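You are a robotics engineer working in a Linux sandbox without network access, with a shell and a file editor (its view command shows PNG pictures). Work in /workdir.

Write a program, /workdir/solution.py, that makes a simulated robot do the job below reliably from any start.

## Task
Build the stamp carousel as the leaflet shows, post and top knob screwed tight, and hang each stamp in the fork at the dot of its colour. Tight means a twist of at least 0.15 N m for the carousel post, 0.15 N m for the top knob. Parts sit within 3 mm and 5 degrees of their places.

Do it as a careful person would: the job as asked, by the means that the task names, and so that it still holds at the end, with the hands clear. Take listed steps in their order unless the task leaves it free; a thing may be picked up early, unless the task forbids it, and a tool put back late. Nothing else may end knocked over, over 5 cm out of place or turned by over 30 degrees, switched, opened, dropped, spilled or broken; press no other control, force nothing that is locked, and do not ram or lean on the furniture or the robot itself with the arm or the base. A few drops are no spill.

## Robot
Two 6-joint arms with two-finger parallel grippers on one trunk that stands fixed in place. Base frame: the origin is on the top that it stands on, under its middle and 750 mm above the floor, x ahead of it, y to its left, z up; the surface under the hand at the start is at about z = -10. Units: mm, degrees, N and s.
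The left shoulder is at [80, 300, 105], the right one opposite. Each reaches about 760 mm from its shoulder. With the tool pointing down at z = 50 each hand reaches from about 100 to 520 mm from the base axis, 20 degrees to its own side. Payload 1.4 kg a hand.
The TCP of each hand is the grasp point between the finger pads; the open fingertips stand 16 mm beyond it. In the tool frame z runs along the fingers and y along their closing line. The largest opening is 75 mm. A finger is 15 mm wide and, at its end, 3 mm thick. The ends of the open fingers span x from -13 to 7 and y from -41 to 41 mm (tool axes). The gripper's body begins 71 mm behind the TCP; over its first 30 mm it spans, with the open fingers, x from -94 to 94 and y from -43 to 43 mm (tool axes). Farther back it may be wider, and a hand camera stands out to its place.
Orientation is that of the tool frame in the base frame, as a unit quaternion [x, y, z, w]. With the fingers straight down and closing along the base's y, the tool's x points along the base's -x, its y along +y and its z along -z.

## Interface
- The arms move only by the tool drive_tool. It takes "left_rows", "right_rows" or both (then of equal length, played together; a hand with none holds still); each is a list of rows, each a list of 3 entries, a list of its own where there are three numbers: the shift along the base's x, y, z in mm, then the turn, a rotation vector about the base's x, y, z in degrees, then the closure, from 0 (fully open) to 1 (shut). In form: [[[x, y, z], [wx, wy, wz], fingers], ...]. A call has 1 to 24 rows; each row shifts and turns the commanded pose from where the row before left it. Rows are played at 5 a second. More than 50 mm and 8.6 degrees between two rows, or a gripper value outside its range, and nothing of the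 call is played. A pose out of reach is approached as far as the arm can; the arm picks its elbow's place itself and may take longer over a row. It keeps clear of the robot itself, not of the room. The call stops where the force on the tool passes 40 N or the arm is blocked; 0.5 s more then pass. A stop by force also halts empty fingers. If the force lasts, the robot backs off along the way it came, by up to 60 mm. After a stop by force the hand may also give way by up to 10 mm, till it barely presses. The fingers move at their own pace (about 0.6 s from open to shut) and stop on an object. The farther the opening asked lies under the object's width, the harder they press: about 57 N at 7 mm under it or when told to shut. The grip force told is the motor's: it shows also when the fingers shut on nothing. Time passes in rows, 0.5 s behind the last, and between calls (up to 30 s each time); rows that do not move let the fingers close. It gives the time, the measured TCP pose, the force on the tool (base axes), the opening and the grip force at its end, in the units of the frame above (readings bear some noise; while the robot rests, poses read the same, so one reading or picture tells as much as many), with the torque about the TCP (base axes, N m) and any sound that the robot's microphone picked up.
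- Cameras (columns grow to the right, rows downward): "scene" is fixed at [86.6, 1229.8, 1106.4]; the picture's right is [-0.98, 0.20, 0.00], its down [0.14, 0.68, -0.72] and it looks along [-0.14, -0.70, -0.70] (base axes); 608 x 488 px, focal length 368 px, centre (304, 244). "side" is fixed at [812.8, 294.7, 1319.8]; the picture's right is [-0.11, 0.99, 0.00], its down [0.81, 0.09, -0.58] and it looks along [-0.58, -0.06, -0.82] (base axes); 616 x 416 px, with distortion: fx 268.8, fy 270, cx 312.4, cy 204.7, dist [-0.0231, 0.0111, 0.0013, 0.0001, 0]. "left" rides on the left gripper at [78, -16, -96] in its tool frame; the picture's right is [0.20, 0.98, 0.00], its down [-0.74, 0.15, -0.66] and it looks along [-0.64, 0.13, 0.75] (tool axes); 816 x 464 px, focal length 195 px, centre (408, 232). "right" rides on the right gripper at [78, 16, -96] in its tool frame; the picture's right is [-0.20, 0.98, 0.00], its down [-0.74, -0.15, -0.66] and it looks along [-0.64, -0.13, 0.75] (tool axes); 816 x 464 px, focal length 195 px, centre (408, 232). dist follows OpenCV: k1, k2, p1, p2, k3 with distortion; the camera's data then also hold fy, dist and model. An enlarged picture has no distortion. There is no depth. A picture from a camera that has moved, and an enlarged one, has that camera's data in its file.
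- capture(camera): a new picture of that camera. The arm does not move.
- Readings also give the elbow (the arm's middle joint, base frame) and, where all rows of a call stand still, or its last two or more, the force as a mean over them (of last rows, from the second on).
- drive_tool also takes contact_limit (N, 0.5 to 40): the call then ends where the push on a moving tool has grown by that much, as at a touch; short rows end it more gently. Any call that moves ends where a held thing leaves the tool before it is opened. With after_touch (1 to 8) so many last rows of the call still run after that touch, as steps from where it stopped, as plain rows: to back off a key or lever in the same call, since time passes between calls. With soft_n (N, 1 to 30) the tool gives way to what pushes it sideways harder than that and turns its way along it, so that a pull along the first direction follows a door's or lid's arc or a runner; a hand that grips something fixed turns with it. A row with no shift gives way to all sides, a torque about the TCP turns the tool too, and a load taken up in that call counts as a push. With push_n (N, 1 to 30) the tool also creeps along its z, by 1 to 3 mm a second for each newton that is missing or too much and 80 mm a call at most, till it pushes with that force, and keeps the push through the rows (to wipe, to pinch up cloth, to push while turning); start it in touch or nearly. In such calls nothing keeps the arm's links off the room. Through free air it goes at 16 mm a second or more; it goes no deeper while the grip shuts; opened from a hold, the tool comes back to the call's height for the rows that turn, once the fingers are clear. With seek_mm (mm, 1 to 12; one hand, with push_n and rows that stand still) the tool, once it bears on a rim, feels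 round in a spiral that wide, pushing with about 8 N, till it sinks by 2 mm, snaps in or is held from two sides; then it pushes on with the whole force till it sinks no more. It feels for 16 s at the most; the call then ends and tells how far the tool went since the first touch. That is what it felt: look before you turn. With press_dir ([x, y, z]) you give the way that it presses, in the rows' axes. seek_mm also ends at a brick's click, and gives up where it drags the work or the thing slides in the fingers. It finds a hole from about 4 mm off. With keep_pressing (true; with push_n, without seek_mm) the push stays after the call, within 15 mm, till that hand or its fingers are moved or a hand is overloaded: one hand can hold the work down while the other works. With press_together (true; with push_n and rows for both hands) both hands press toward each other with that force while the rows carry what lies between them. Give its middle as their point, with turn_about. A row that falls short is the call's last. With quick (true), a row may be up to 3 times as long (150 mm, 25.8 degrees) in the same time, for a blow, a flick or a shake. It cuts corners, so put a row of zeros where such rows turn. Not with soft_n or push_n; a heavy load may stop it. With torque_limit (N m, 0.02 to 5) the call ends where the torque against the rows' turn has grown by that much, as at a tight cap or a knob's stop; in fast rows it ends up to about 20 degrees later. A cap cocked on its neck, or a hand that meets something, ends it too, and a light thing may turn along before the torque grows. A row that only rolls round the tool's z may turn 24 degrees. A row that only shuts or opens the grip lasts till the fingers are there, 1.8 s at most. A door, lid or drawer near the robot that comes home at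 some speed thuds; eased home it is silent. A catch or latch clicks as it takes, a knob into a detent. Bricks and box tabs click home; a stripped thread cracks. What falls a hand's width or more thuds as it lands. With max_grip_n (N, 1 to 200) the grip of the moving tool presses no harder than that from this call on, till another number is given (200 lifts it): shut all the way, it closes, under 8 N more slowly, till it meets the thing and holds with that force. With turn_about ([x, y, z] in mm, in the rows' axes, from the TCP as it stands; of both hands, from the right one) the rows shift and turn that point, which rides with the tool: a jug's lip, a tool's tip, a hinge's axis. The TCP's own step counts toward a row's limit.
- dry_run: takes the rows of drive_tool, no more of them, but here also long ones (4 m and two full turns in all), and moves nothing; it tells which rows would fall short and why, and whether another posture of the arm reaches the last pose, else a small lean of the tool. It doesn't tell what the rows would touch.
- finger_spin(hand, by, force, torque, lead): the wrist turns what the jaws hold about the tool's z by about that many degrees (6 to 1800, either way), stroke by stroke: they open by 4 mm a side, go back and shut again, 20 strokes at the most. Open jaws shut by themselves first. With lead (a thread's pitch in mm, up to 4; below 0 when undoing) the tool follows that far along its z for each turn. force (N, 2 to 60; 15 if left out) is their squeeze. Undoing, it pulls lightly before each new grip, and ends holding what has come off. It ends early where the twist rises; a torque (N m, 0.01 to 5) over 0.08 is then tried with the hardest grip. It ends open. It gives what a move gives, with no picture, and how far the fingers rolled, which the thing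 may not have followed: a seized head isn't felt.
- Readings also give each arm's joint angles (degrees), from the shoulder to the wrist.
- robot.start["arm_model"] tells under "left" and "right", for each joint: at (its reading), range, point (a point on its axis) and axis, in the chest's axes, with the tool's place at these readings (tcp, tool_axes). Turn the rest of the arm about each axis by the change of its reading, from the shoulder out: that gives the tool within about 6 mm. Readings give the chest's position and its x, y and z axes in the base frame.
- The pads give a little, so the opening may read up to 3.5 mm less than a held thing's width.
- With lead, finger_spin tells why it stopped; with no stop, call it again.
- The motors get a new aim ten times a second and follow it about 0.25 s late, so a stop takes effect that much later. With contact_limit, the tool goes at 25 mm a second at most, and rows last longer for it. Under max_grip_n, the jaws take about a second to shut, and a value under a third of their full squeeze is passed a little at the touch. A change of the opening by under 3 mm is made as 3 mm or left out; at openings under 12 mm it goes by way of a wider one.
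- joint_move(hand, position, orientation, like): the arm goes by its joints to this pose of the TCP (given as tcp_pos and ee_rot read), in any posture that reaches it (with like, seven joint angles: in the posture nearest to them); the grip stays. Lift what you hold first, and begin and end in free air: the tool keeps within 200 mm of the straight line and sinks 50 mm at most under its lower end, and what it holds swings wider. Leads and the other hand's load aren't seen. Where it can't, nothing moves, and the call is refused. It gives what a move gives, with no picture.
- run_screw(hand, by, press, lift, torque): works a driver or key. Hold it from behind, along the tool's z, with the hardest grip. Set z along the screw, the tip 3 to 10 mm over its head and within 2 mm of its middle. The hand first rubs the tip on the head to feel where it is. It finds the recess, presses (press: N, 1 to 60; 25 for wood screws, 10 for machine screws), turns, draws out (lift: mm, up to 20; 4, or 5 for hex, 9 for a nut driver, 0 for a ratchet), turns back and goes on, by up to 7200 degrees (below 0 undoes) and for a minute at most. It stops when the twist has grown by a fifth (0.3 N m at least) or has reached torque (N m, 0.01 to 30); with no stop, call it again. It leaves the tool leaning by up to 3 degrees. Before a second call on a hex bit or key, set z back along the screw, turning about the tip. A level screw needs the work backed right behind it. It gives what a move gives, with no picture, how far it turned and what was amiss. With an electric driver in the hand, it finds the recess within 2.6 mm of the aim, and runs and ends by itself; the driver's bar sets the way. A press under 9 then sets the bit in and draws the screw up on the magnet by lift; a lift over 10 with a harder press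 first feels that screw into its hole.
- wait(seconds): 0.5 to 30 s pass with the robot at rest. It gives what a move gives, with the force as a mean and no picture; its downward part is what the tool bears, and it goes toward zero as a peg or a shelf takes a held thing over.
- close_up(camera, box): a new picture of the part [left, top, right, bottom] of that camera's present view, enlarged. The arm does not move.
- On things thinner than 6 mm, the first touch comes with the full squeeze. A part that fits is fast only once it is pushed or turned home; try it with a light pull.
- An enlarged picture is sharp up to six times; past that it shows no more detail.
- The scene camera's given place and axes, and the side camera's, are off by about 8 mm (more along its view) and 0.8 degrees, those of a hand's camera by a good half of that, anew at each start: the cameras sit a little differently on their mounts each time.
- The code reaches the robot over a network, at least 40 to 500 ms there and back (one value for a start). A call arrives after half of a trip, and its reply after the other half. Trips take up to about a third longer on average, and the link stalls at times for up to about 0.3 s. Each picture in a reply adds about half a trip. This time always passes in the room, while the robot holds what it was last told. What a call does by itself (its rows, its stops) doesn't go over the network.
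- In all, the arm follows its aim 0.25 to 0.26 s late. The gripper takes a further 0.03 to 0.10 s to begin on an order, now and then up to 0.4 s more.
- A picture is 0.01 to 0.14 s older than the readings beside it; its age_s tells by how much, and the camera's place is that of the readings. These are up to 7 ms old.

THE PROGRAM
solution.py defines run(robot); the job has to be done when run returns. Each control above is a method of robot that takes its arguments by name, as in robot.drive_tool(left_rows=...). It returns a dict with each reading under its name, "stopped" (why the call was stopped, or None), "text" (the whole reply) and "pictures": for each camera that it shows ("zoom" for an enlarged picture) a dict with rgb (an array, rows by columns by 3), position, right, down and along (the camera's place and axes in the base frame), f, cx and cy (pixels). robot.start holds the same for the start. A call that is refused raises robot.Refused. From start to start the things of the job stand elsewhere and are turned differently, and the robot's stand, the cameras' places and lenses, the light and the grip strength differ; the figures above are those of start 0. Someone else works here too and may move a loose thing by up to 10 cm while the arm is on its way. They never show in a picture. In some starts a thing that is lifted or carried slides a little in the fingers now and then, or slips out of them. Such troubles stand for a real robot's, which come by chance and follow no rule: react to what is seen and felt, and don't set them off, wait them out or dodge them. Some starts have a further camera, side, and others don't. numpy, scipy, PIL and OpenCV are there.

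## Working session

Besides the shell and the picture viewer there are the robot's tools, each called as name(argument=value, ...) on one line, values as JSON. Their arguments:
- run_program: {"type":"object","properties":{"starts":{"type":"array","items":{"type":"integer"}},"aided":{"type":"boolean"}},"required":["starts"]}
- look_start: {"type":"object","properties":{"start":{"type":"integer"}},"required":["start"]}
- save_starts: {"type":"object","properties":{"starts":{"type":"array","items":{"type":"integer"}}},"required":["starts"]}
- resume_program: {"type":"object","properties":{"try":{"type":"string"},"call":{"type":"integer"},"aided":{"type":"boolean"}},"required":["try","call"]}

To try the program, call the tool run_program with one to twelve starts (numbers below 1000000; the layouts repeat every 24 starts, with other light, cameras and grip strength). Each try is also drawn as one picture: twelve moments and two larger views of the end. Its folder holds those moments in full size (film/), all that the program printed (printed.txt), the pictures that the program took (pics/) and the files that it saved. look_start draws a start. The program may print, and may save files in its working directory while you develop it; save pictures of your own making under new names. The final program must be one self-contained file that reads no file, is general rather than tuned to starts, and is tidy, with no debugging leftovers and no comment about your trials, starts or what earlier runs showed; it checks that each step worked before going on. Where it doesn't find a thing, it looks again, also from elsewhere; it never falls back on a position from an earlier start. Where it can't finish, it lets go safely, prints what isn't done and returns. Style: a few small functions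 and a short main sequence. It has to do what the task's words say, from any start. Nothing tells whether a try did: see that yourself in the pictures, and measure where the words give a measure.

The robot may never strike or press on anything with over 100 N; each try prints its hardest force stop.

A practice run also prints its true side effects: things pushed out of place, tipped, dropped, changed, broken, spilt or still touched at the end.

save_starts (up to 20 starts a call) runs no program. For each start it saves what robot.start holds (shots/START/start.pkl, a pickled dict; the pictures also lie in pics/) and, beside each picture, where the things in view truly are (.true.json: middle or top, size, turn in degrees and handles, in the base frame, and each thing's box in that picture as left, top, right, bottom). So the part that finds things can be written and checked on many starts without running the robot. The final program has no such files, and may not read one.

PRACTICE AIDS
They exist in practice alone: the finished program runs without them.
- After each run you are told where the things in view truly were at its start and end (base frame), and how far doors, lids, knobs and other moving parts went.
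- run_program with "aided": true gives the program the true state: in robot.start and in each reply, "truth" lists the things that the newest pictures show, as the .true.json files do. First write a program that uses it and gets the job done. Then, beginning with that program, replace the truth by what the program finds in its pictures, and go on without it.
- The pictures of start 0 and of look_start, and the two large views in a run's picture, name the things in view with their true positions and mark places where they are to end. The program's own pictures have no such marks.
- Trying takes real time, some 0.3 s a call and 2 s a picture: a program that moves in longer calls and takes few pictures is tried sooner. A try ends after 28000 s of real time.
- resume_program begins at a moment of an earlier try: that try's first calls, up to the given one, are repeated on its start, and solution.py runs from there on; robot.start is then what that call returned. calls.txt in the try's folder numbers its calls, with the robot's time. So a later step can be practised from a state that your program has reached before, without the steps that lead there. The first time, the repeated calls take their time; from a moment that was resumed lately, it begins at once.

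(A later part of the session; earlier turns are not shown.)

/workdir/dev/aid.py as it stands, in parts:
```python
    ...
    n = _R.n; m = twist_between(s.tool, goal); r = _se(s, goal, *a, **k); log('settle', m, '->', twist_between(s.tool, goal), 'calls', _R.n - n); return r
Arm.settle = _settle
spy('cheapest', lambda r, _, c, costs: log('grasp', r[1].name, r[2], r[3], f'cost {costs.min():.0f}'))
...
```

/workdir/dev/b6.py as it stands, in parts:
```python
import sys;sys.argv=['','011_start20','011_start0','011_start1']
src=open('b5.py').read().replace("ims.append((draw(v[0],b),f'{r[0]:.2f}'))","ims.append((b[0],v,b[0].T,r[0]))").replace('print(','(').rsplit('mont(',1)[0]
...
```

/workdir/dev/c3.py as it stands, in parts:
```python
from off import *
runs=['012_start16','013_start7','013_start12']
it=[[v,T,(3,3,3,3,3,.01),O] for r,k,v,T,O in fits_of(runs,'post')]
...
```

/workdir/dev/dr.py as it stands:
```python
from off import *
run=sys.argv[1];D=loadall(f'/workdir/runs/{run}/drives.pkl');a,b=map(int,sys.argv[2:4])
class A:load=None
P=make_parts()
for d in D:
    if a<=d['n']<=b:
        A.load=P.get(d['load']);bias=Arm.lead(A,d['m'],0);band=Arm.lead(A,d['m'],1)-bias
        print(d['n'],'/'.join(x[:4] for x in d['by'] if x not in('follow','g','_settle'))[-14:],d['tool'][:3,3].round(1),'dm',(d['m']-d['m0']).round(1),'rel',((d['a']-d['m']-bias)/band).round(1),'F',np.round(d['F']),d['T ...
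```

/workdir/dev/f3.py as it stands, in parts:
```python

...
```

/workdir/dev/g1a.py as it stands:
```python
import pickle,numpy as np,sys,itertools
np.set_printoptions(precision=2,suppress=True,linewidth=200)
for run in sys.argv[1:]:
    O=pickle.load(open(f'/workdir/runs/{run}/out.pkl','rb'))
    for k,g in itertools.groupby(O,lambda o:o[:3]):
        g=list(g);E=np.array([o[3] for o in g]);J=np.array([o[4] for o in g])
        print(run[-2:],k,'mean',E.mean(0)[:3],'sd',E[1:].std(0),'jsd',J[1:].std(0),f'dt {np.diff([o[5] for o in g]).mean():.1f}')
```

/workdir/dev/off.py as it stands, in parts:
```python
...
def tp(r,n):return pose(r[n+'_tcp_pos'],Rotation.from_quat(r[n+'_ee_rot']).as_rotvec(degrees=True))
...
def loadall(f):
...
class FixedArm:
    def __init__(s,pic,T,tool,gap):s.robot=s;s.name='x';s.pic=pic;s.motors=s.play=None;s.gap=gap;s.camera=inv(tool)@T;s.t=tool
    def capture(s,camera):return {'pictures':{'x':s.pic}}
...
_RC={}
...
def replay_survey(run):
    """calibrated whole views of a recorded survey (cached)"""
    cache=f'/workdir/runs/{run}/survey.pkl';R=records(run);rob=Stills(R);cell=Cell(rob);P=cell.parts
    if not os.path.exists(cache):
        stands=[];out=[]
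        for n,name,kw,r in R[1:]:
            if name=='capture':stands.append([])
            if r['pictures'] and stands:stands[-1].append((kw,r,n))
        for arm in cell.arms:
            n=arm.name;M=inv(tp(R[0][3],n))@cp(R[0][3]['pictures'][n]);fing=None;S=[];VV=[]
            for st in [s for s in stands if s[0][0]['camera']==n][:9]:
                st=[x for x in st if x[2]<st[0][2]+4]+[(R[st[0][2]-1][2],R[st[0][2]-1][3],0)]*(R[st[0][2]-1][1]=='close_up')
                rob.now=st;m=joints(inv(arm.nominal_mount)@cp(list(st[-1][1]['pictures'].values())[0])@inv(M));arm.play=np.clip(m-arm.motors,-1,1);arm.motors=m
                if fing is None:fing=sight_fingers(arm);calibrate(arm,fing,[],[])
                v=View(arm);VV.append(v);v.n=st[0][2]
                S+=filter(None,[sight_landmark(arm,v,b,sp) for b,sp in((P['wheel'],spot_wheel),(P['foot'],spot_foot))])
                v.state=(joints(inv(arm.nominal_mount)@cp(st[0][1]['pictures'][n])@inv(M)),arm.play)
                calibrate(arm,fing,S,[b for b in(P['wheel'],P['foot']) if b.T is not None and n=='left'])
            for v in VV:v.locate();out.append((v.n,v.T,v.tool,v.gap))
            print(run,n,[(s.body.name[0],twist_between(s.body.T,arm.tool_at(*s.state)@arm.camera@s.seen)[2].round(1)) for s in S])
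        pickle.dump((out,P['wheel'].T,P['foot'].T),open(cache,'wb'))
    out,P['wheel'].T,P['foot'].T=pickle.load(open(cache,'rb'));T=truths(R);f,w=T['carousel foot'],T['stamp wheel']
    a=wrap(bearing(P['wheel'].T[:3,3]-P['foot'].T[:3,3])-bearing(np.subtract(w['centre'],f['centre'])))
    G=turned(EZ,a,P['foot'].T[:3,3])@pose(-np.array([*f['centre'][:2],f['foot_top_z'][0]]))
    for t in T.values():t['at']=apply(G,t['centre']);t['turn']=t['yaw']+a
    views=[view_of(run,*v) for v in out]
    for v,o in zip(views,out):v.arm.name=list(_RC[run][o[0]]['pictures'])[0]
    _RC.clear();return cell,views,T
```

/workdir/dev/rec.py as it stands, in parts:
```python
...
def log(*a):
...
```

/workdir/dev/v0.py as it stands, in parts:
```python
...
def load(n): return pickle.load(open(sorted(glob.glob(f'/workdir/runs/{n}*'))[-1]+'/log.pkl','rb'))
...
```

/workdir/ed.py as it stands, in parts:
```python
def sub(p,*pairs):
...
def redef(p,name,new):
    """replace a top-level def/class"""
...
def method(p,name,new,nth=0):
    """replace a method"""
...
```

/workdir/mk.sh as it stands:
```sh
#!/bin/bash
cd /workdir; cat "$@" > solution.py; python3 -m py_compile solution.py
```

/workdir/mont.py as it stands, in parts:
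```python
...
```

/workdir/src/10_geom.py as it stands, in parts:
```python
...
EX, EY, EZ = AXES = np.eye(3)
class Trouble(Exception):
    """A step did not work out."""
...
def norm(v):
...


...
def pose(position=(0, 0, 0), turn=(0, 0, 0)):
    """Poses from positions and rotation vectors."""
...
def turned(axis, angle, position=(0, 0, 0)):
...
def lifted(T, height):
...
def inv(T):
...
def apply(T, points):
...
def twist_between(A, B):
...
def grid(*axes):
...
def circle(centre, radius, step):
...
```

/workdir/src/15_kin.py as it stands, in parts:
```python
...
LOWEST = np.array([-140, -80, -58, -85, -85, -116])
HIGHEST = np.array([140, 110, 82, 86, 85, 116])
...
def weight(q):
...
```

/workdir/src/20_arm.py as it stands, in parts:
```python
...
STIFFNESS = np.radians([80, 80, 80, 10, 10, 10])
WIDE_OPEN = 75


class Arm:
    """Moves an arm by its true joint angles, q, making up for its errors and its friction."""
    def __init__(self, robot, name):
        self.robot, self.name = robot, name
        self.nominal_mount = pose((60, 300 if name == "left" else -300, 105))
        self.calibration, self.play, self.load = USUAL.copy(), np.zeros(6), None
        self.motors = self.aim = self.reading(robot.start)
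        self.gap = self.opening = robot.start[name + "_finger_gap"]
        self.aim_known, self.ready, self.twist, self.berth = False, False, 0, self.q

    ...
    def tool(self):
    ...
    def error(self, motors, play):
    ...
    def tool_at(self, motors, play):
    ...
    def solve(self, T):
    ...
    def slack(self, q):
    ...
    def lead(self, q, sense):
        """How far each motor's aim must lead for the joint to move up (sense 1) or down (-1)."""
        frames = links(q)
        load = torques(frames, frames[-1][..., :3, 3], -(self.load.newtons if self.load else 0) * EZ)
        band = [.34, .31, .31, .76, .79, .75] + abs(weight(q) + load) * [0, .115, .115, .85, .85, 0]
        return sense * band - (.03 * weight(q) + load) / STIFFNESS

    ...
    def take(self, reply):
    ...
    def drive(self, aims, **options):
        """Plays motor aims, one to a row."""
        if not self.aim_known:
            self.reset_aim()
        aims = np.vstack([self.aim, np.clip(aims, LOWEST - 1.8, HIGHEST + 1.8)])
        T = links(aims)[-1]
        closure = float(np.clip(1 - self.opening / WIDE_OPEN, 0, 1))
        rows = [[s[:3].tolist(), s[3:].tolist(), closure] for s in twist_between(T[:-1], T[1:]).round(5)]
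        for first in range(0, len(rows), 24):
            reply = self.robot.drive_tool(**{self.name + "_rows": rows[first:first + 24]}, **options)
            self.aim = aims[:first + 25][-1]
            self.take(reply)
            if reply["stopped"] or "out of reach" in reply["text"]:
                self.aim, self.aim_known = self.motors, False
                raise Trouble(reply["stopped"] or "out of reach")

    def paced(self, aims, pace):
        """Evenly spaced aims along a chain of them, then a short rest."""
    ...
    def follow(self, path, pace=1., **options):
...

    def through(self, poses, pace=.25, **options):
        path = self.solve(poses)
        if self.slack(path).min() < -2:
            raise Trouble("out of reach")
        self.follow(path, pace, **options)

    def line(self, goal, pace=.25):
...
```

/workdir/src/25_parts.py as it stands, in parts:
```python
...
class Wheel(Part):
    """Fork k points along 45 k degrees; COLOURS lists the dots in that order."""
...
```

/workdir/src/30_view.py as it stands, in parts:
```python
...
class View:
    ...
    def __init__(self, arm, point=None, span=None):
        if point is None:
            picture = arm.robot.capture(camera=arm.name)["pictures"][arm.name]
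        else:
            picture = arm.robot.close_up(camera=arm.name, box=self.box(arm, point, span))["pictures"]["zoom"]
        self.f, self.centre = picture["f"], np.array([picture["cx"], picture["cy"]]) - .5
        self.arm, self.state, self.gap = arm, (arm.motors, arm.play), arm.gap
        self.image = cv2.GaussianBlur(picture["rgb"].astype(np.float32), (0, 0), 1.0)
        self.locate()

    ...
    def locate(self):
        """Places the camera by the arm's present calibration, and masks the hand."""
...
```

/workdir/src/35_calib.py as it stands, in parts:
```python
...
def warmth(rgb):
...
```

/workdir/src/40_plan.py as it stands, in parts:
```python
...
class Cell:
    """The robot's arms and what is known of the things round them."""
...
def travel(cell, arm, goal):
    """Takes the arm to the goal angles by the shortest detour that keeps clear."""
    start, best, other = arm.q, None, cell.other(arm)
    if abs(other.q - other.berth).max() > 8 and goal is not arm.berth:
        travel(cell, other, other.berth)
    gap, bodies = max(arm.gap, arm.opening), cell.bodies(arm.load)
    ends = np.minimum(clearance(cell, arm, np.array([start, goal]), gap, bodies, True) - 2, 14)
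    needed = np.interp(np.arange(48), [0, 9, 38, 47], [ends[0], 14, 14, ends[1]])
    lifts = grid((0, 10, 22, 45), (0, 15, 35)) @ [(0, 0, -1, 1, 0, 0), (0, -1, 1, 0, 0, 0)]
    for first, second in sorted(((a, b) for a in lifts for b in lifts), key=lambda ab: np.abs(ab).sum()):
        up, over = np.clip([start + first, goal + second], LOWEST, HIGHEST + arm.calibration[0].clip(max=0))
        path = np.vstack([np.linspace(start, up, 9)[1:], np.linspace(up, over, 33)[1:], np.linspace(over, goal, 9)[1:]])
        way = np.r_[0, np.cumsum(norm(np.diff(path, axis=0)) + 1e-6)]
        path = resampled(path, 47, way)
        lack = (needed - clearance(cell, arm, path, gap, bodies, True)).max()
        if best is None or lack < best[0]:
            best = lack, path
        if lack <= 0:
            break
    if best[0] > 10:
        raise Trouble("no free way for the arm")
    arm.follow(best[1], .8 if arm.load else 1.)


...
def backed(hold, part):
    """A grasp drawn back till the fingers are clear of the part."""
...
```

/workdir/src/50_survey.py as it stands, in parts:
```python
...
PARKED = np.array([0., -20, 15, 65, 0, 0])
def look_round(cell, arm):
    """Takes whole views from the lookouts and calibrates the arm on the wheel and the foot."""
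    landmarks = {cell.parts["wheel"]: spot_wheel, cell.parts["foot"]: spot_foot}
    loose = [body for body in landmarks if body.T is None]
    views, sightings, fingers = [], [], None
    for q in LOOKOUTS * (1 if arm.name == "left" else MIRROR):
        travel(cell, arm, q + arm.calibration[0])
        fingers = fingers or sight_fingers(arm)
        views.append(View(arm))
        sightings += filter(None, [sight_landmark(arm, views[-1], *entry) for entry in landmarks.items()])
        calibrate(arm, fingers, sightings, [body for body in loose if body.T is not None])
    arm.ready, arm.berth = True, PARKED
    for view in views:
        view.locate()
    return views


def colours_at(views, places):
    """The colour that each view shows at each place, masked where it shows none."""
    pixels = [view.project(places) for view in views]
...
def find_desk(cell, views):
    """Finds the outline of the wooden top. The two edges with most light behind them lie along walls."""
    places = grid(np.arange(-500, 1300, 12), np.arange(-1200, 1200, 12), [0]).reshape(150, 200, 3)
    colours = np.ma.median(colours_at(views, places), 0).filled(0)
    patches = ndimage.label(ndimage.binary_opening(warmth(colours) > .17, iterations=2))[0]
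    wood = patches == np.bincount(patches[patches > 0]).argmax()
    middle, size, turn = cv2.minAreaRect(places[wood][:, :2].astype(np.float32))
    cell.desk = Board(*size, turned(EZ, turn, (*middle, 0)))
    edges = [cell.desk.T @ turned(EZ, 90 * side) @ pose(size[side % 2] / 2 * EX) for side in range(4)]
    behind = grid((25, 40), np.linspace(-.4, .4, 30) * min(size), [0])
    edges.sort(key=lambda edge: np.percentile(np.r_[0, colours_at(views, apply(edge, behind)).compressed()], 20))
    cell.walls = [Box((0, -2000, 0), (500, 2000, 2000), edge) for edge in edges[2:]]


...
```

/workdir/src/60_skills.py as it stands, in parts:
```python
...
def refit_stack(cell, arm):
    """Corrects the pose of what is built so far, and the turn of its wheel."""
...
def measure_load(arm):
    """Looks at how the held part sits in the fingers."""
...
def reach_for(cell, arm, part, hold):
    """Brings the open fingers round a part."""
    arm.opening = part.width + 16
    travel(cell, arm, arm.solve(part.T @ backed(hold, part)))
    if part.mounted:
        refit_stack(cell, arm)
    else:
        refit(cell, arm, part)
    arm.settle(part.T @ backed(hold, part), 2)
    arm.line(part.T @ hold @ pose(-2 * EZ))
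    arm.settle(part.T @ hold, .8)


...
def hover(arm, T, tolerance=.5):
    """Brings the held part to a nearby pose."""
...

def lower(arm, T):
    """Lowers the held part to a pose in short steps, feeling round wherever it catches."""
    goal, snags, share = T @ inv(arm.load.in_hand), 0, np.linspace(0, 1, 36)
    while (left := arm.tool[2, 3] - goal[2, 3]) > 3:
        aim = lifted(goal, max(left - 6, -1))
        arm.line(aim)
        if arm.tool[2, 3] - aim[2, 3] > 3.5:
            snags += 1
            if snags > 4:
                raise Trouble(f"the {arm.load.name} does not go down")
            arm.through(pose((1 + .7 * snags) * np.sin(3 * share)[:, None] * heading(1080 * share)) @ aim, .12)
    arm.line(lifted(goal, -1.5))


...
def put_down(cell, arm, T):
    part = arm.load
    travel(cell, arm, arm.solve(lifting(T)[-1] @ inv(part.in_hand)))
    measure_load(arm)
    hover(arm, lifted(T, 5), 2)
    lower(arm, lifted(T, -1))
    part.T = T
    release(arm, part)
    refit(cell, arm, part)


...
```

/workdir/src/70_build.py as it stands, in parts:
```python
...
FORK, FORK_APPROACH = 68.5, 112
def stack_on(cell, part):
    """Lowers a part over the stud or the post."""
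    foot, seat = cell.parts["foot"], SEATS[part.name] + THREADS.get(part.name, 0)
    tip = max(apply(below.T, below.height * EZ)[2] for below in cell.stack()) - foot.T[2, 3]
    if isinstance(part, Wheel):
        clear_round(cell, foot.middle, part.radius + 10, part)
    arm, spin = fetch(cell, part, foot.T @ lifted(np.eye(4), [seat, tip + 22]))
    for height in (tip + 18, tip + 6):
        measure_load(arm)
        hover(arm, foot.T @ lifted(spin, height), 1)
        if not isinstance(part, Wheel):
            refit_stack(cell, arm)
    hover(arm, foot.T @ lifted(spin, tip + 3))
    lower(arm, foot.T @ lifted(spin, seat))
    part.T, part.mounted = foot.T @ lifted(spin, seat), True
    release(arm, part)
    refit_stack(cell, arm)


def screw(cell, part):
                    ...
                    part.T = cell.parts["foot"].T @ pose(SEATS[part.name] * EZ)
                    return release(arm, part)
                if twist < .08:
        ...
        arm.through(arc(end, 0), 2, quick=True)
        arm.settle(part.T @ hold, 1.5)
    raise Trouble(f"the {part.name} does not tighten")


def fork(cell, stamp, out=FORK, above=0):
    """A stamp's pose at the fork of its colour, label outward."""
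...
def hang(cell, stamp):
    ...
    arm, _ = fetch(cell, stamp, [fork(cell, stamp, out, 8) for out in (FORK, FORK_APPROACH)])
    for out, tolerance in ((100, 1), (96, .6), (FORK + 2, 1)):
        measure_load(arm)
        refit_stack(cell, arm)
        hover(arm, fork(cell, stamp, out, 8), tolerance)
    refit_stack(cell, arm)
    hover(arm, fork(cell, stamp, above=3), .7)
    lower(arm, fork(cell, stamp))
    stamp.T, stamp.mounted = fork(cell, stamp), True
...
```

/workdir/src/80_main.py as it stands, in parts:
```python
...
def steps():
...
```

run_program(starts=[5,7], aided=true)

```text
start 5: the program ran to its end; ended at 129 s after 29 calls; force stops 0; side effects: none; picture: runs/017_start5/film.png
truly, at the start (base frame, mm): carousel foot middle [332.0, -119.0, 10.0], turned -91.0 degrees; red urgent stamp middle [377.0, -373.0, 34.0], turned -87.0 degrees; blue copy stamp middle [272.0, -225.0, 26.0], turned -114.0 degrees; green paid stamp middle [449.0, -401.0, 34.0], turned 67.0 degrees; yellow draft stamp middle [254.0, -302.0, 34.0], turned -87.0 degrees; purple filed stamp middle [325.0, -409.0, 34.0], turned 174.0 degrees; white sent stamp middle [412.0, -222.0, 26.0], turned -66.0 degrees; orange void stamp middle [149.0, -443.0, 26.0], turned -152.0 degrees; black checked stamp middle [333.0, -225.0, 26.0], turned 22.0 degrees; stamp wheel middle [360.0, 138.0, 14.0], turned -87.0 degrees; nylon spacer middle [212.0, 122.0, 9.0], turned -30.0 degrees; carousel post middle [451.0, 34.0, 55.0], turned -87.0 degrees; top knob middle [236.0, 177.0, 17.0], turned 74.0 degrees; stamp board middle [345.0, -336.0, 0.0], turned -87.0 degrees; carousel parts board middle [335.0, 119.0, 6.0], turned -87.0 degrees; red tape gun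 middle [306.0, -378.0, -130.0], turned 3.0 degrees
truly, at the end (base frame, mm): carousel foot middle [332.0, -119.0, 10.0], turned -91.0 degrees; red urgent stamp middle [377.0, -373.0, 34.0], turned -87.0 degrees; blue copy stamp middle [272.0, -225.0, 26.0], turned -114.0 degrees; green paid stamp middle [449.0, -401.0, 34.0], turned 67.0 degrees; yellow draft stamp middle [254.0, -302.0, 34.0], turned -87.0 degrees; purple filed stamp middle [325.0, -409.0, 34.0], turned 174.0 degrees; white sent stamp middle [412.0, -222.0, 26.0], turned -66.0 degrees; orange void stamp middle [149.0, -443.0, 26.0], turned -152.0 degrees; black checked stamp middle [333.0, -225.0, 26.0], turned 22.0 degrees; stamp wheel middle [360.0, 138.0, 14.0], turned -87.0 degrees; nylon spacer middle [212.0, 122.0, 9.0], turned -30.0 degrees; carousel post middle [451.0, 34.0, 55.0], turned -87.0 degrees; top knob middle [236.0, 177.0, 17.0], turned 74.0 degrees; carousel parts board middle [335.0, 119.0, 6.0], turned -87.0 degrees; stamp board middle [345.0, -336.0, 0.0], turned -87.0 degrees; brown postal box left bottom flap middle [174.0, 17.0, -150.0], turned to 0.0 degrees (shut 90.0, open 0.0)
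truly, parts that move: brown postal box left bottom flap turns from 90 (shut) to 0 (open) degrees: 0 at the start, 0 to 0 on the way, 0 at the end
bot, name)(**kw); s.keep(name, kw, r); return r
           ~~~~~~~~~~~~^^
Refused: row 4 steps farther than a row can; nothing moved

start 7: the program ran to its end; ended at 124 s after 29 calls; force stops 0; side effects: none; picture: runs/017_start7/film.png
truly, at the start (base frame, mm): carousel foot middle [370.0, 164.0, 5.0], turned 63.0 degrees; brass collar middle [445.0, 259.0, 4.0], turned -120.0 degrees; red urgent stamp middle [179.0, -6.0, 29.0], turned -139.0 degrees; blue copy stamp middle [196.0, 89.0, 29.0], turned -139.0 degrees; green paid stamp middle [230.0, -58.0, 29.0], turned -175.0 degrees; yellow draft stamp middle [157.0, 134.0, 29.0], turned -139.0 degrees; purple filed stamp middle [151.0, 33.0, 29.0], turned -54.0 degrees; white sent stamp middle [273.0, -26.0, 29.0], turned -25.0 degrees; orange void stamp middle [55.0, 89.0, 29.0], turned 176.0 degrees; black checked stamp middle [302.0, 61.0, 21.0], turned 124.0 degrees; stamp wheel middle [573.0, 310.0, 8.0], turned -136.0 degrees; nylon spacer middle [471.0, 500.0, -5.0], turned 70.0 degrees; carousel post middle [556.0, 173.0, 49.0], turned -136.0 degrees; top knob middle [532.0, 480.0, 11.0], turned 32.0 degrees; carousel parts board middle [542.0, 316.0, 0.0], turned -136.0 degrees; carousel leaflet middle [537.0, -37.0, 123.0], turned -139.0 degrees
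truly, at the end (base frame, mm): carousel foot middle [370.0, 164.0, 5.0], turned 63.0 degrees; brass collar middle [445.0, 259.0, 4.0], turned -120.0 degrees; red urgent stamp middle [179.0, -6.0, 29.0], turned -139.0 degrees; blue copy stamp middle [196.0, 89.0, 29.0], turned -139.0 degrees; green paid stamp middle [230.0, -58.0, 29.0], turned -175.0 degrees; yellow draft stamp middle [157.0, 134.0, 29.0], turned -139.0 degrees; purple filed stamp middle [151.0, 33.0, 29.0], turned -54.0 degrees; white sent stamp middle [273.0, -26.0, 29.0], turned -25.0 degrees; orange void stamp middle [55.0, 89.0, 29.0], turned 176.0 degrees; black checked stamp middle [302.0, 61.0, 21.0], turned 124.0 degrees; stamp wheel middle [573.0, 310.0, 8.0], turned -136.0 degrees; nylon spacer middle [471.0, 500.0, -5.0], turned 70.0 degrees; carousel post middle [556.0, 173.0, 49.0], turned -136.0 degrees; top knob middle [532.0, 480.0, 11.0], turned 32.0 degrees; stamp board middle [188.0, 41.0, -5.0], turned -139.0 degrees; carousel leaflet middle [537.0, -37.0, 123.0], turned -139.0 degrees
bot, name)(**kw); s.keep(name, kw, r); return r
           ~~~~~~~~~~~~^^
Refused: row 4 steps farther than a row can; nothing moved
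```

```bash
cd /workdir && python dev/g1a.py 017_start5 017_start7; head -c 600 runs/017_start5/log.txt
```

```text
t5 ('left', 340, 1) mean [ 0.92 -0.31 -0.46] sd [0.9  0.94 0.83 0.13 0.13 0.09] jsd [0.15 0.19 0.24 0.17 0.07 0.14] dt 5.5
t5 ('left', 340, 2) mean [ 0.23 -0.67 -0.43] sd [0.8  1.16 0.5  0.2  0.17 0.12] jsd [0.11 0.19 0.18 0.28 0.05 0.09] dt 5.6
t5 ('left', 340, 3) mean [ 0.78 -0.84 -0.83] sd [1.21 0.81 0.76 0.1  0.17 0.24] jsd [0.15 0.33 0.46 0.27 0.1  0.23] dt 5.4
t7 ('left', 340, 1) mean [ 1.06 -1.13 -0.36] sd [0.86 0.55 0.82 0.13 0.12 0.13] jsd [0.16 0.15 0.17 0.13 0.09 0.04] dt 5.4
t7 ('left', 340, 2) mean [ 0.26 -0.59 -0.68] sd [0.41 0.53 0.44 0.06 0.06 0.12] jsd [0.07 0.06 0.11 0.1  0.05 0.11] dt 5.4
t7 ('left', 340, 3) mean [ 0.58 -0.35 -0.12] sd [0.5  0.23 0.36 0.05 0.08 0.09] jsd [0.07 0.07 0.07 0.1  0.08 0.05] dt 5.2
[29 128s cpu1] Traceback (most recent call last):
  File "solution.py", line 1248, in run
    try: main(_R)
         ~~~~^^^^
  File "solution.py", line 1267, in run
    arm.follow(np.vstack([np.linspace(arm.q, up, 9)[1:], q0]))
    ~~~~~~~~~~^^^^^^^^^^^^^^^^^^^^^^^^^^^^^^^^^^^^^^^^^^^^^^^^
  File "solution.py", line 281, in follow
    self.drive(self.paced(path - self.error(path, sense[:-1]) + self.lead(path, sense[:-1]), pace), **options)
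    ~~~~~~~~~~^^^^^^^^^^^^^^^^^^^^^^^^^^^^^^^^^^^^^^^^^^^^^^^^^^^^^^^^^^^^^^^^^^^^^^^^^^^^^^^^^^^^^^^^^^^^^^^^
  File "solution.py", line 262, in drive
   
```

```bash
cd /workdir/dev; python - <<'E'
from off import *
for s in (5,7):
    R=loadall(f'/workdir/runs/017_start{s}/rec.pkl')[8:28]
    T=np.array([tp(r[3],'right') for r in R]);print('rest noise',twist_between(T[:-1],T[1:]).std(0)/1.41)
    O=pickle.load(open(f'/workdir/runs/017_start{s}/out.pkl','rb'))
    Q=np.array([np.array(r[3]['left_joint angles'])[[0,1,3,4,5,6]] for r in R])
    if s==5:
        for o,r in zip(O,R):print(o[2],o[3],o[4],o[6],r[3]['left_wrist_torque'])
    E=np.array([o[3] for o in O]);rng=np.random.default_rng(1);G=np.array([rng.uniform(-3,3,3) for o in O])
    for k in range(3):
        d=np.diff(G,axis=0)[7*k:7*k+6].ravel();e=(E[1:,:3]-E[:,:3].mean(0))[7*k:7*k+6].ravel();print('memory',-(d@e)/(d@d))
E
```

```text
rest noise [0.02 0.03 0.   0.   0.   0.  ]
1 [ 1.1  -3.42  1.07 -0.39 -0.19 -0.06] [-0.19  0.48 -0.37 -0.16 -0.04 -0.16] [0.2, -1.7, 0.4] [-0.03, 0.03, 0.04]
1 [ 0.31  1.6  -1.21  0.14  0.21  0.11] [ 0.26  0.11  0.36  0.14 -0.13  0.11] [-1.0, 2.2, -2.0] [0.02, -0.01, -0.02]
1 [ 1.52 -0.59 -1.57  0.04  0.01  0.13] [ 0.12  0.46  0.14 -0.18  0.03 -0.  ] [1.9, -1.2, -0.7] [0.0, -0.01, -0.03]
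1 [-0.31 -0.07 -0.42 -0.03  0.01 -0.15] [-0.03  0.08  0.28  0.   -0.07  0.1 ] [0.4, 0.5, 0.5] [0.03, 0.04, -0.08]
1 [ 2.5   0.44  0.93 -0.09 -0.08 -0.03] [ 0.41  0.3  -0.23  0.17 -0.19  0.4 ] [0.0, 0.3, -0.3] [0.0, -0.02, 0.0]
1 [ 0.57  1.04 -1.32  0.31  0.25  0.02] [ 0.2   0.38  0.07  0.32 -0.08  0.17] [3.5, -2.2, 1.0] [0.07, 0.05, -0.05]
1 [ 0.73 -1.15 -0.72  0.16  0.2   0.01] [-0.    0.64 -0.3   0.28 -0.05 -0.03] [-0.8, -0.1, -0.3] [0.02, 0.03, -0.02]
2 [ 0.36 -0.88 -1.58 -0.01 -0.09  0.14] [-0.11  0.24  0.38 -0.32  0.16 -0.19] [-0.7, 2.4, -1.6] [0.03, -0.05, -0.01]
2 [ 0.52  0.82 -0.09  0.07  0.12  0.22] [ 0.17  0.18  0.06  0.26 -0.02 -0.06] [-0.8, 0.5, -0.6] [0.02, 0.02, 0.0]
2 [-0.34 -0.05  0.48 -0.1  -0.08 -0.04] [-0.05 -0.01  0.19  0.07  0.   -0.01] [0.5, -1.0, 0.8] [0.06, 0.06, -0.04]
2 [-0.93 -0.67 -1.17  0.2   0.3  -0.  ] [-0.16  0.42  0.01  0.3  -0.03 -0.18] [1.6, -2.3, 1.0] [0.05, 0.03, 0.01]
2 [ 0.49 -1.72 -0.26 -0.4  -0.21 -0.11] [-0.07  0.08  0.35 -0.5  -0.1  -0.01] [-1.0, 0.4, -2.0] [-0.02, -0.03, 0.04]
2 [ 1.61 -2.52  0.05 -0.28 -0.09  0.2 ] [-0.03  0.52 -0.22 -0.21 -0.   -0.26] [0.3, -0.5, -0.3] [-0.03, 0.0, 0.01]
2 [-0.13  0.28 -0.41 -0.02  0.15  0.09] [ 0.08  0.13  0.19  0.13 -0.11 -0.07] [-0.2, 1.8, -2.9] [0.01, -0.05, 0.03]
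3 [ 0.3  -0.83 -0.24  0.15  0.06 -0.23] [-0.06  0.44 -0.18  0.26 -0.03  0.18] [-0.9, 0.8, -2.9] [-0.03, -0.02, -0.01]
3 [-0.21 -0.42 -0.09 -0.2  -0.03 -0.06] [-0.02  0.01  0.31 -0.12 -0.11 -0.01] [0.8, -1.1, 1.7] [0.01, -0.01, 0.0]
3 [ 0.38 -0.65 -1.58 -0.21  0.07 -0.34] [ 0.11  0.16  0.48 -0.39 -0.37  0.33] [0.5, -0.2, 0.3] [0.0, -0.01, -0.03]
3 [ 1.35 -2.12 -0.62  0.07  0.39  0.22] [ 0.05  0.94 -0.66  0.39 -0.16 -0.26] [2.2, -1.1, 0.1] [0.04, 0.03, 0.01]
3 [ 3.2  -0.25 -0.42 -0.16 -0.02  0.32] [ 0.43  0.49 -0.11 -0.14 -0.12  0.07] [2.1, -2.4, 1.0] [0.02, -0.01, 0.01]
3 [-0.45  0.13 -2.29 -0.04  0.29 -0.04] [ 0.09  0.16  0.58 -0.21 -0.28  0.01] [-1.6, 1.3, -1.9] [0.0, 0.02, 0.02]
memory 0.15215761257997512
memory 0.025675481530835327
memory -0.06005886021119599
rest noise [0.11 0.07 0.1  0.02 0.04 0.01]
memory 0.18474005105816754
memory 0.04634012861464938
memory -0.004464220960891692
```

```bash
cd /workdir && cat > dev/g2.py <<'E'
@harness
def run(robot):
    cell = Cell(robot); rng = np.random.default_rng(1); arm = cell.arms[0]
    arm.follow(np.linspace(arm.q, PARKED, 9)[1:])
    base = arm.mount @ turned(EZ, -50) @ turned(EY, 155, (340, 0, 40)); q = arm.solve(base)
    arm.follow(np.linspace(arm.q, q, 9)[1:])
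    bias = arm.lead(q, 0); band = (arm.lead(q, 1) - bias) * [1, 1, -1, -1, -1, 1]; mid = q - arm.error(q, 0) + bias
    def show(tag):
        r = robot.wait(seconds=4); arm.take(r)
        log(tag, twist_between(base, arm.tool_at(arm.motors, 0)), r['left_wrist_force'], r['left_wrist_torque'])
    wave = np.r_[np.repeat(np.geomspace(1.8, .5, 11) * (-1) ** np.arange(11), 2), 0, 0]
    for k in range(7): arm.drive(mid + wave[:, None] * band, quick=True); show('dither')
    for k in range(3): show('wait')
    for k in range(4): arm.drive([mid, mid]); show('still')
    for k in range(6): arm.drive([mid + .1 * band, mid, mid]); show('tiny')
    for k in range(5): arm.drive(mid + np.linspace(-4, 1, 12)[:, None] * band, quick=True); show('ramp')
    for k in range(4): arm.drive([mid + .9 * band, mid + band]); show('tiny engaged')
E
./mk.sh src/*.py dev/rec.py dev/g2.py
```

```text
(no output)
```

run_program(starts=[5], aided=true)

```text
start 5: the program ran to its end; ended at 218 s after 59 calls; force stops 0; side effects: none; picture: runs/018_start5/film.png
truly, at the start (base frame, mm): carousel foot middle [332.0, -119.0, 10.0], turned -91.0 degrees; red urgent stamp middle [377.0, -373.0, 34.0], turned -87.0 degrees; blue copy stamp middle [272.0, -225.0, 26.0], turned -114.0 degrees; green paid stamp middle [449.0, -401.0, 34.0], turned 67.0 degrees; yellow draft stamp middle [254.0, -302.0, 34.0], turned -87.0 degrees; purple filed stamp middle [325.0, -409.0, 34.0], turned 174.0 degrees; white sent stamp middle [412.0, -222.0, 26.0], turned -66.0 degrees; orange void stamp middle [149.0, -443.0, 26.0], turned -152.0 degrees; black checked stamp middle [333.0, -225.0, 26.0], turned 22.0 degrees; stamp wheel middle [360.0, 138.0, 14.0], turned -87.0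 degrees; nylon spacer middle [212.0, 122.0, 9.0], turned -30.0 degrees; carousel post middle [451.0, 34.0, 55.0], turned -87.0 degrees; top knob middle [236.0, 177.0, 17.0], turned 74.0 degrees; stamp board middle [345.0, -336.0, 0.0], turned -87.0 degrees; carousel parts board middle [335.0, 119.0, 6.0], turned -87.0 degrees; red tape gun middle [306.0, -378.0, -130.0], turned 3.0 degrees
truly, at the end (base frame, mm): carousel foot middle [332.0, -119.0, 10.0], turned -91.0 degrees; red urgent stamp middle [377.0, -373.0, 34.0], turned -87.0 degrees; blue copy stamp middle [272.0, -225.0, 26.0], turned -114.0 degrees; green paid stamp middle [449.0, -401.0, 34.0], turned 67.0 degrees; yellow draft stamp middle [254.0, -302.0, 34.0], turned -87.0 degrees; purple filed stamp middle [325.0, -409.0, 34.0], turned 174.0 degrees; white sent stamp middle [412.0, -222.0, 26.0], turned -66.0 degrees; orange void stamp middle [149.0, -443.0, 26.0], turned -152.0 degrees; black checked stamp middle [333.0, -225.0, 26.0], turned 22.0 degrees; stamp wheel middle [360.0, 138.0, 14.0], turned -87.0 degrees; nylon spacer middle [212.0, 122.0, 9.0], turned -30.0 degrees; carousel post middle [451.0, 34.0, 55.0], turned -87.0 degrees; top knob middle [236.0, 177.0, 17.0], turned 74.0 degrees; stamp board middle [345.0, -336.0, 0.0], turned -87.0 degrees; carousel parts board middle [335.0, 119.0, 6.0], turned -87.0 degrees; red tape gun middle [306.0, -378.0, -130.0], turned 3.0 degrees
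```

```bash
cd /workdir && cut -d']' -f2- runs/018_start5/log.txt | tr -s ' '
```

```text
 dither [ 0.27 -1.56 0.3 0.2 0.16 -0.24] [0.6, -1.6, 0.0] [0.01, 0.01, -0.03]
 dither [ 0.84 -3.24 0.52 -0.4 -0.21 -0.11] [0.7, -1.0, 0.8] [-0.03, 0.03, 0.03]
 dither [ 2.06 -1.34 0.43 -0.12 -0.21 -0.17] [1.4, -0.9, 0.2] [0.02, -0.02, -0.01]
 dither [ 2.07 -1.04 -0.77 0.01 -0.13 -0.01] [1.6, -1.1, 0.3] [0.04, 0.02, -0.02]
 dither [0.16 0.15 0.42 0.04 0.01 0.13] [-0.3, 2.2, -0.5] [0.04, 0.0, -0.01]
 dither [ 1.68 -0.64 -0.88 0.1 0.08 -0.03] [-0.4, 0.4, -0.4] [0.0, -0.01, 0.01]
 dither [-0.24 -1.05 0.11 -0.12 0.06 -0.17] [0.9, -1.1, -0.3] [0.02, 0.03, -0.04]
 wait [-0.24 -1.05 0.11 -0.12 0.06 -0.17] [1.4, -1.0, 0.3] [0.0, 0.02, -0.03]
 wait [-0.24 -1.05 0.11 -0.12 0.06 -0.17] [1.6, -1.5, 0.3] [0.06, 0.02, -0.03]
 wait [-0.24 -1.05 0.11 -0.12 0.06 -0.17] [0.8, -0.9, 0.9] [0.02, 0.02, 0.02]
 still [-0.24 -1.05 0.11 -0.12 0.06 -0.17] [1.1, -1.3, 0.0] [-0.02, 0.03, -0.02]
 still [-0.24 -1.05 0.11 -0.12 0.06 -0.17] [1.3, -0.9, 0.4] [-0.01, 0.03, -0.04]
 still [-0.24 -1.05 0.11 -0.12 0.06 -0.17] [1.9, -1.4, 0.8] [0.04, 0.0, -0.01]
 still [-0.24 -1.05 0.11 -0.12 0.06 -0.17] [1.8, -0.3, 0.2] [0.05, -0.01, -0.04]
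 tiny [-0.14 -0.94 0.11 -0.12 0.06 -0.17] [0.7, -0.5, -0.2] [0.02, 0.04, -0.02]
 tiny [-0.14 -0.94 0.11 -0.12 0.06 -0.17] [0.6, -0.1, 1.1] [0.04, 0.01, -0.01]
 tiny [-0.03 -0.94 0.01 -0.12 0.06 -0.17] [-0.1, 1.8, -1.8] [0.01, 0.02, -0.05]
 tiny [ 0.17 -0.74 0.12 -0.12 0.06 -0.17] [1.2, -1.1, -0.1] [0.04, 0.0, 0.02]
 tiny [ 0.57 -0.44 -0.08 -0.15 0.07 -0.07] [-0.6, 1.3, -0.5] [0.02, -0.02, 0.03]
 tiny [ 0.27 -0.54 0.02 -0.15 0.07 -0.07] [-0.3, -0.1, -0.4] [-0.03, 0.05, 0.01]
 ramp [ 2.36 -3.93 -0.88 -0.36 -0.25 -0.36] [-5.2, 4.6, -4.0] [0.1, 0.05, 0.08]
 ramp [ 1.55 -3.12 -0.37 -0.51 -0.31 -0.37] [-6.4, 4.5, -5.4] [0.09, 0.05, 0.14]
 ramp [ 1.15 -2.72 -0.17 -0.52 -0.27 -0.23] [-5.2, 3.5, -3.5] [0.11, -0.01, 0.08]
 ramp [ 1.44 -3.12 0.13 -0.59 -0.36 -0.11] [-4.8, 4.1, -3.6] [0.08, 0.04, 0.09]
 ramp [ 1.15 -2.32 0.44 -0.63 -0.25 -0.3 ] [-5.7, 4.0, -4.3] [0.09, 0.04, 0.08]
 tiny engaged [ 1.15 -2.32 0.44 -0.63 -0.25 -0.3 ] [-6.2, 4.2, -3.6] [0.1, 0.05, 0.09]
 tiny engaged [ 1.25 -2.42 0.43 -0.63 -0.25 -0.3 ] [-5.6, 5.4, -3.0] [0.09, 0.02, 0.09]
 tiny engaged [ 1.25 -2.42 0.43 -0.63 -0.25 -0.3 ] [-5.7, 4.3, -3.9] [0.06, 0.06, 0.09]
 tiny engaged [ 1.84 -3.02 0.64 -0.72 -0.45 -0.28] [-5.5, 4.7, -5.1] [0.07, 0.02, 0.09]
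 END
```

```bash
cd /workdir && python - <<'E'
from ed import *
A='src/20_arm.py'
sub(A,'''WIDE_OPEN = 75
''','''ROCKING = np.outer(np.r_[np.repeat(1.6 * (-.89) ** np.arange(9), 2), 0, 0], (-1, -1, 1, -1, 1, -1))
WIDE_OPEN = 75
''','''        self.motors = self.aim = self.reading''','''        self.friction, self.bias = np.ones(6), np.zeros(6)
        self.motors = self.aim = self.reading''',
'''        return sense * band - (.03 * weight(q) + load) / STIFFNESS''','''        return sense * band * self.friction + self.bias - (.03 * weight(q) + load) / STIFFNESS''',
'''        aims = np.vstack([self.aim, np.clip(aims, LOWEST - 1.8, HIGHEST + 1.8)])
''','''        aims = np.vstack([self.aim, aims])
''')
method(A,'follow','''    def aims(self, q, sense):
        if self.slack(q).min() < -6:
            raise Trouble("out of reach")
        return np.clip(q - self.error(q, sense) + self.lead(q, sense), LOWEST - 1.8, HIGHEST + 1.8)

    def follow(self, path, pace=1., free=False, **options):
        """Moves along a path of angles. A move in free air also tells how strong the friction is."""
        sense = np.zeros((len(path) + 1, 6))
        for i, step in enumerate(np.diff(np.vstack([self.q, path]), axis=0)):
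            sense[i + 1] = np.clip(sense[i] + step / .15, -1, 1)
        self.drive(self.paced(self.aims(path, sense[1:]), pace), **options)
        if free:
            sliding = sense[-1] * (path[-1] - path[-len(path) // 4]) > 1
            excess = sense[-1] * (self.aim - self.motors - self.lead(path[-1], sense[-1]))
            self.friction += .2 * sliding * excess.clip(-.6, .6)
''')
method(A,'through','''    def through(self, poses, pace=.25, **options):
        self.follow(self.solve(poses), pace, **options)
''')
method(A,'settle','''    def rock(self, goal):
        """Eases the tool onto a nearby pose with small fading swings, which cancel the friction."""
        self.drive(self.aims(self.solve(goal), ROCKING), quick=True)
        self.play = np.zeros(6)

    def settle(self, goal, tolerance=1.5):
        """Brings the tool to a pose in free air."""
        if norm(twist_between(self.tool, goal)) > 6:
            self.line(goal)
        for _ in range(3):
            self.rock(goal)
            self.bias += .45 * (self.aim - self.motors - self.lead(self.q, 0)).clip(-1, 1)
            if norm(twist_between(self.tool, goal)) < tolerance:
                break
''')
sub('src/40_plan.py','arm.follow(best[1], .8 if arm.load else 1.)','''arm.bias /= 2
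    arm.follow(best[1], .8 if arm.load else 1., free=True)''')
E
cat dev/c6.py; cd dev; python - <<'E'
from off import *
ims=[]
for run in ['015_start8','015_start5','013_start7','013_start12','012_start16','011_start0','011_start1','011_start20']:
    cell,views,T=replay_survey(run);views=views[:9];P=cell.parts
    places = grid(np.arange(-500, 1300, 12), np.arange(-1200, 1200, 12), [0]).reshape(150, 200, 3)
    colours = np.ma.median(colours_at(views, places), 0).filled(0)
    grey=np.ma.median(colours_at(views,apply(P['wheel'].T,circle(4*EZ,56,9)[0])),(0,1));wood=np.ma.median(colours_at(views,circle(P['foot'].T[:3,3],85,9)[0]),(0,1))
    print(run,grey,wood,warmth(grey).round(2),warmth(wood).round(2))
    w=(warmth(colours)-warmth(grey))/(warmth(wood)-warmth(grey))
    ims.append(np.vstack([colours[::-1,::-1,::-1].astype(np.uint8),cv2.applyColorMap((w[::-1,::-1]*170).clip(0,255).astype(np.uint8),cv2.COLORMAP_JET)]))
cv2.imwrite('/workdir/pics/t.png',cv2.resize(np.vstack([np.hstack(ims[:4]),np.hstack(ims[4:])]),None,fx=1.6,fy=1.6))
E
```

```text
from off import *
o=[]
for run in sys.argv[1:]:
    cell,views,T=replay_survey(run);t0=time.time()
    find_desk(cell,views);find_furnishings(cell,views)
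    K=cell.boards[0].T
    print(run,f'{time.time()-t0:.0f}s','desk',cell.desk.bounds[1,:2]*2,twist_between(np.eye(4),inv(K)@cell.desk.T)[[0,1,5]].round(),'walls',[round(bearing((inv(K)@w.T)[:3,0])) for w in cell.walls],end=' ')
    for b,n,c in zip(cell.boards+cell.fixtures[-1:],('carousel parts board','stamp board','carousel leaflet'),(0,0,96.5)):
        if n in T:print((b.T[:2,3]+c*heading(bearing(b.T[:3,0])+90)[:2]-T[n]['at'][:2]).round(1),wrap(bearing(b.T[:3,0])-T[n]['turn']).round(1),end=' ')
    print()
    if len(o)<4:o+=[draw(v,cell.boards+cell.fixtures) for v in views[2:6:3]]
mont(o,'/workdir/pics/m.png',2,816)
015_start8 [141.33560180664062 151.8527069091797 167.92428588867188] [145.72018432617188 125.39196014404297 97.30858612060547] -0.08 0.18
015_start5 left [('w', np.float64(0.1)), ('f', np.float64(-1.3)), ('w', np.float64(0.1)), ('w', np.float64(0.5)), ('f', np.float64(-0.5)), ('w', np.float64(0.3)), ('f', np.float64(-1.0)), ('w', np.float64(0.3)), ('w', np.float64(0.7)), ('w', np.float64(0.6)), ('w', np.float64(0.2)), ('f', np.float64(-0.6))]
015_start5 right [('f', np.float64(-0.2)), ('f', np.float64(2.2)), ('f', np.float64(0.1)), ('f', np.float64(-0.5)), ('w', np.float64(2.7)), ('f', np.float64(-0.1)), ('f', np.float64(-0.8)), ('f', np.float64(0.1)), ('f', np.float64(-0.1)), ('w', np.float64(3.2)), ('f', np.float64(-0.2))]
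015_start5 [174.07965087890625 177.1856231689453 175.49026489257812] [193.36517333984375 158.64926147460938 111.06181335449219] -0.0 0.25
013_start7 [137.34454345703125 136.9033203125 131.70208740234375] [145.2421875 113.38287353515625 72.66585540771484] 0.02 0.29
013_start12 [143.38397216796875 153.01934814453125 158.54510498046875] [152.70249938964844 128.5391082763672 90.66712951660156] -0.05 0.23
012_start16 [157.8395538330078 159.01828002929688 155.5732421875] [171.25711059570312 136.58419799804688 88.59494018554688] 0.01 0.29
011_start0 [139.98709106445312 142.81900024414062 142.796875] [145.84413146972656 119.00384521484375 84.02207946777344] -0.01 0.24
011_start1 [165.2793731689453 167.66232299804688 165.32064819335938] [174.97012329101562 142.8331756591797 98.90494537353516] -0.0 0.25
011_start20 [154.4547119140625 161.3681182861328 157.00839233398438] [149.9290008544922 126.82351684570312 85.79351043701172] -0.01 0.24
```

View /workdir/pics/t.png

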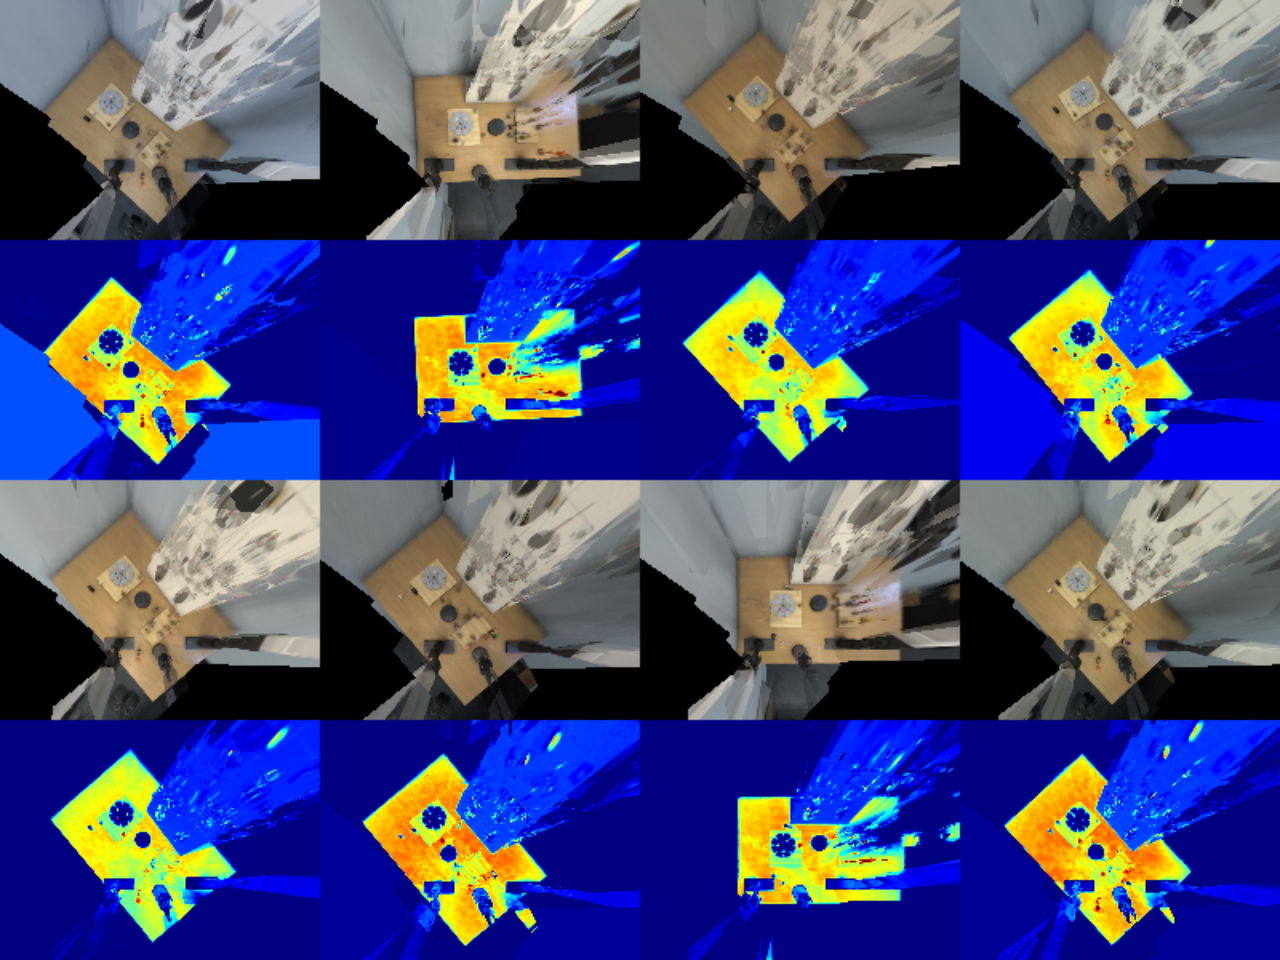

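```bash
cd /workdir && python - <<'E'
from ed import *
sub('src/20_arm.py','self.friction, self.bias = np.ones(6), np.zeros(6)','self.friction, self.bias, self.balance = np.ones(6), np.zeros(6), np.ones(3)')
sub('src/30_view.py','picture["rgb"].astype(np.float32)','np.float32(picture["rgb"] * arm.balance)')
sub('src/50_survey.py','''    for view in views:
        view.locate()
    return views''','''    for view in views:
        view.locate()
    grey = apply(cell.parts["wheel"].T, circle(Wheel.PLATE * EZ, 56, 9)[0])
    arm.balance = 130 / np.ma.median(colours_at(views, grey), (0, 1)).filled(130)
    for view in views:
        view.image *= arm.balance
    return views''','warmth(colours) > .17','warmth(colours) > .125','calibrates the arm on','calibrates the arm and its colours on')
sub('dev/off.py',"s.name='x';","s.name='x';s.balance=1;","    _RC.clear();return cell,views,T","""    for arm in cell.arms:
        V=[v for v in views if v.arm.name==arm.name]
        if V:arm.balance=130/np.ma.median(colours_at(V,apply(P['wheel'].T,circle(4*EZ,56,9)[0])),(0,1)).filled(130)
        for v in V:v.image*=arm.balance
    _RC.clear();return cell,views,T""")
S='src/60_skills.py'
sub(S,'''    arm.settle(part.T @ backed(hold, part), 2)
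    arm.line(part.T @ hold @ pose(-2 * EZ))
    arm.settle(part.T @ hold, .8)''','''    arm.settle(part.T @ backed(hold, part), 2.5)
    arm.line(part.T @ hold @ pose(-3 * EZ))
    arm.rock(part.T @ hold)''','hover(arm, lifted(T, 5), 2)','hover(arm, lifted(T, 7), 3)')
redef(S,'hover','''def hover(arm, T, tolerance=2):
    """Brings the held part to a nearby pose."""
    arm.settle(T @ inv(arm.load.in_hand), tolerance)
''')
redef(S,'lower','''def lower(arm, T):
    """Eases the held part down to a pose in short steps. Tells whether it got there."""
    goal, snags = T @ inv(arm.load.in_hand), 0
    while snags < 3:
        left = arm.tool[2, 3] - goal[2, 3]
        arm.rock(lifted(goal, max(left - 7, -3)))
        snags += arm.tool[2, 3] - goal[2, 3] > left - 2
        if left < 5 and arm.tool[2, 3] - goal[2, 3] < 2.5:
            return True
    return False
''')
B='src/70_build.py'
sub(B,'''    for height in (tip + 18, tip + 6):
        measure_load(arm)
        hover(arm, foot.T @ lifted(spin, height), 1)
        if not isinstance(part, Wheel):
            refit_stack(cell, arm)
    hover(arm, foot.T @ lifted(spin, tip + 3))
    lower(arm, foot.T @ lifted(spin, seat))
''','''    for above in (18, 6, 6, 6, 6):
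        measure_load(arm)
        hover(arm, foot.T @ lifted(spin, tip + above))
        if not isinstance(part, Wheel):
            refit_stack(cell, arm)
        if above < 10 and lower(arm, foot.T @ lifted(spin, seat)):
            break
    else:
        raise Trouble(f"the {part.name} does not go down")
''','arm.settle(part.T @ hold, 1.5)','arm.rock(part.T @ hold)',
'''    for out, tolerance in ((100, 1), (96, .6), (FORK + 2, 1)):''','''    for out in (100, 96, FORK + 2):''','out, 8), tolerance)','out, 8))','''    hover(arm, fork(cell, stamp, above=3), .7)
''','')
sub('dev/aid.py',"Arm.settle = _settle","""_ro = Arm.rock
def _rock(s, goal): _ro(s, goal); log('rock', _tb.extract_stack()[-2].name, s.tool[:3, 3].round(1), twist_between(goal, s.tool).round(1), np.round(_R.last[s.name + '_wrist_force']), s.gap)
Arm.rock = _rock""")
sub('dev/dr.py','class A:load=None','class A:load=None;friction=1;bias=0')
E
./mk.sh src/*.py dev/rec.py dev/aid.py dev/f3.py; cd dev; python c6.py 015_start8 015_start5 011_start1
```

```text
015_start8 1s desk [1203.64  805.49] [ 250.   -6. -180.] walls [-180, 90] [0.5 0.5] 0.3 [-2.4  0. ] 0.1 [ 1.6 -2.2] -0.7 
015_start5 1s desk [ 809.94 1228.32] [260.  -3.  90.] walls [180, 90] [-0.   2.3] -0.9 [-2.4 -1.1] -0.9 [ 6.4 -4. ] -1.6 
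011_start1 1s desk [ 800.7  1236.98] [265.  -6.  90.] walls [-180, 90] [-0.   3.4] -0.5 [-0.1  0.5] -0.4 [ 0.5 -0.6] -1.1 
```

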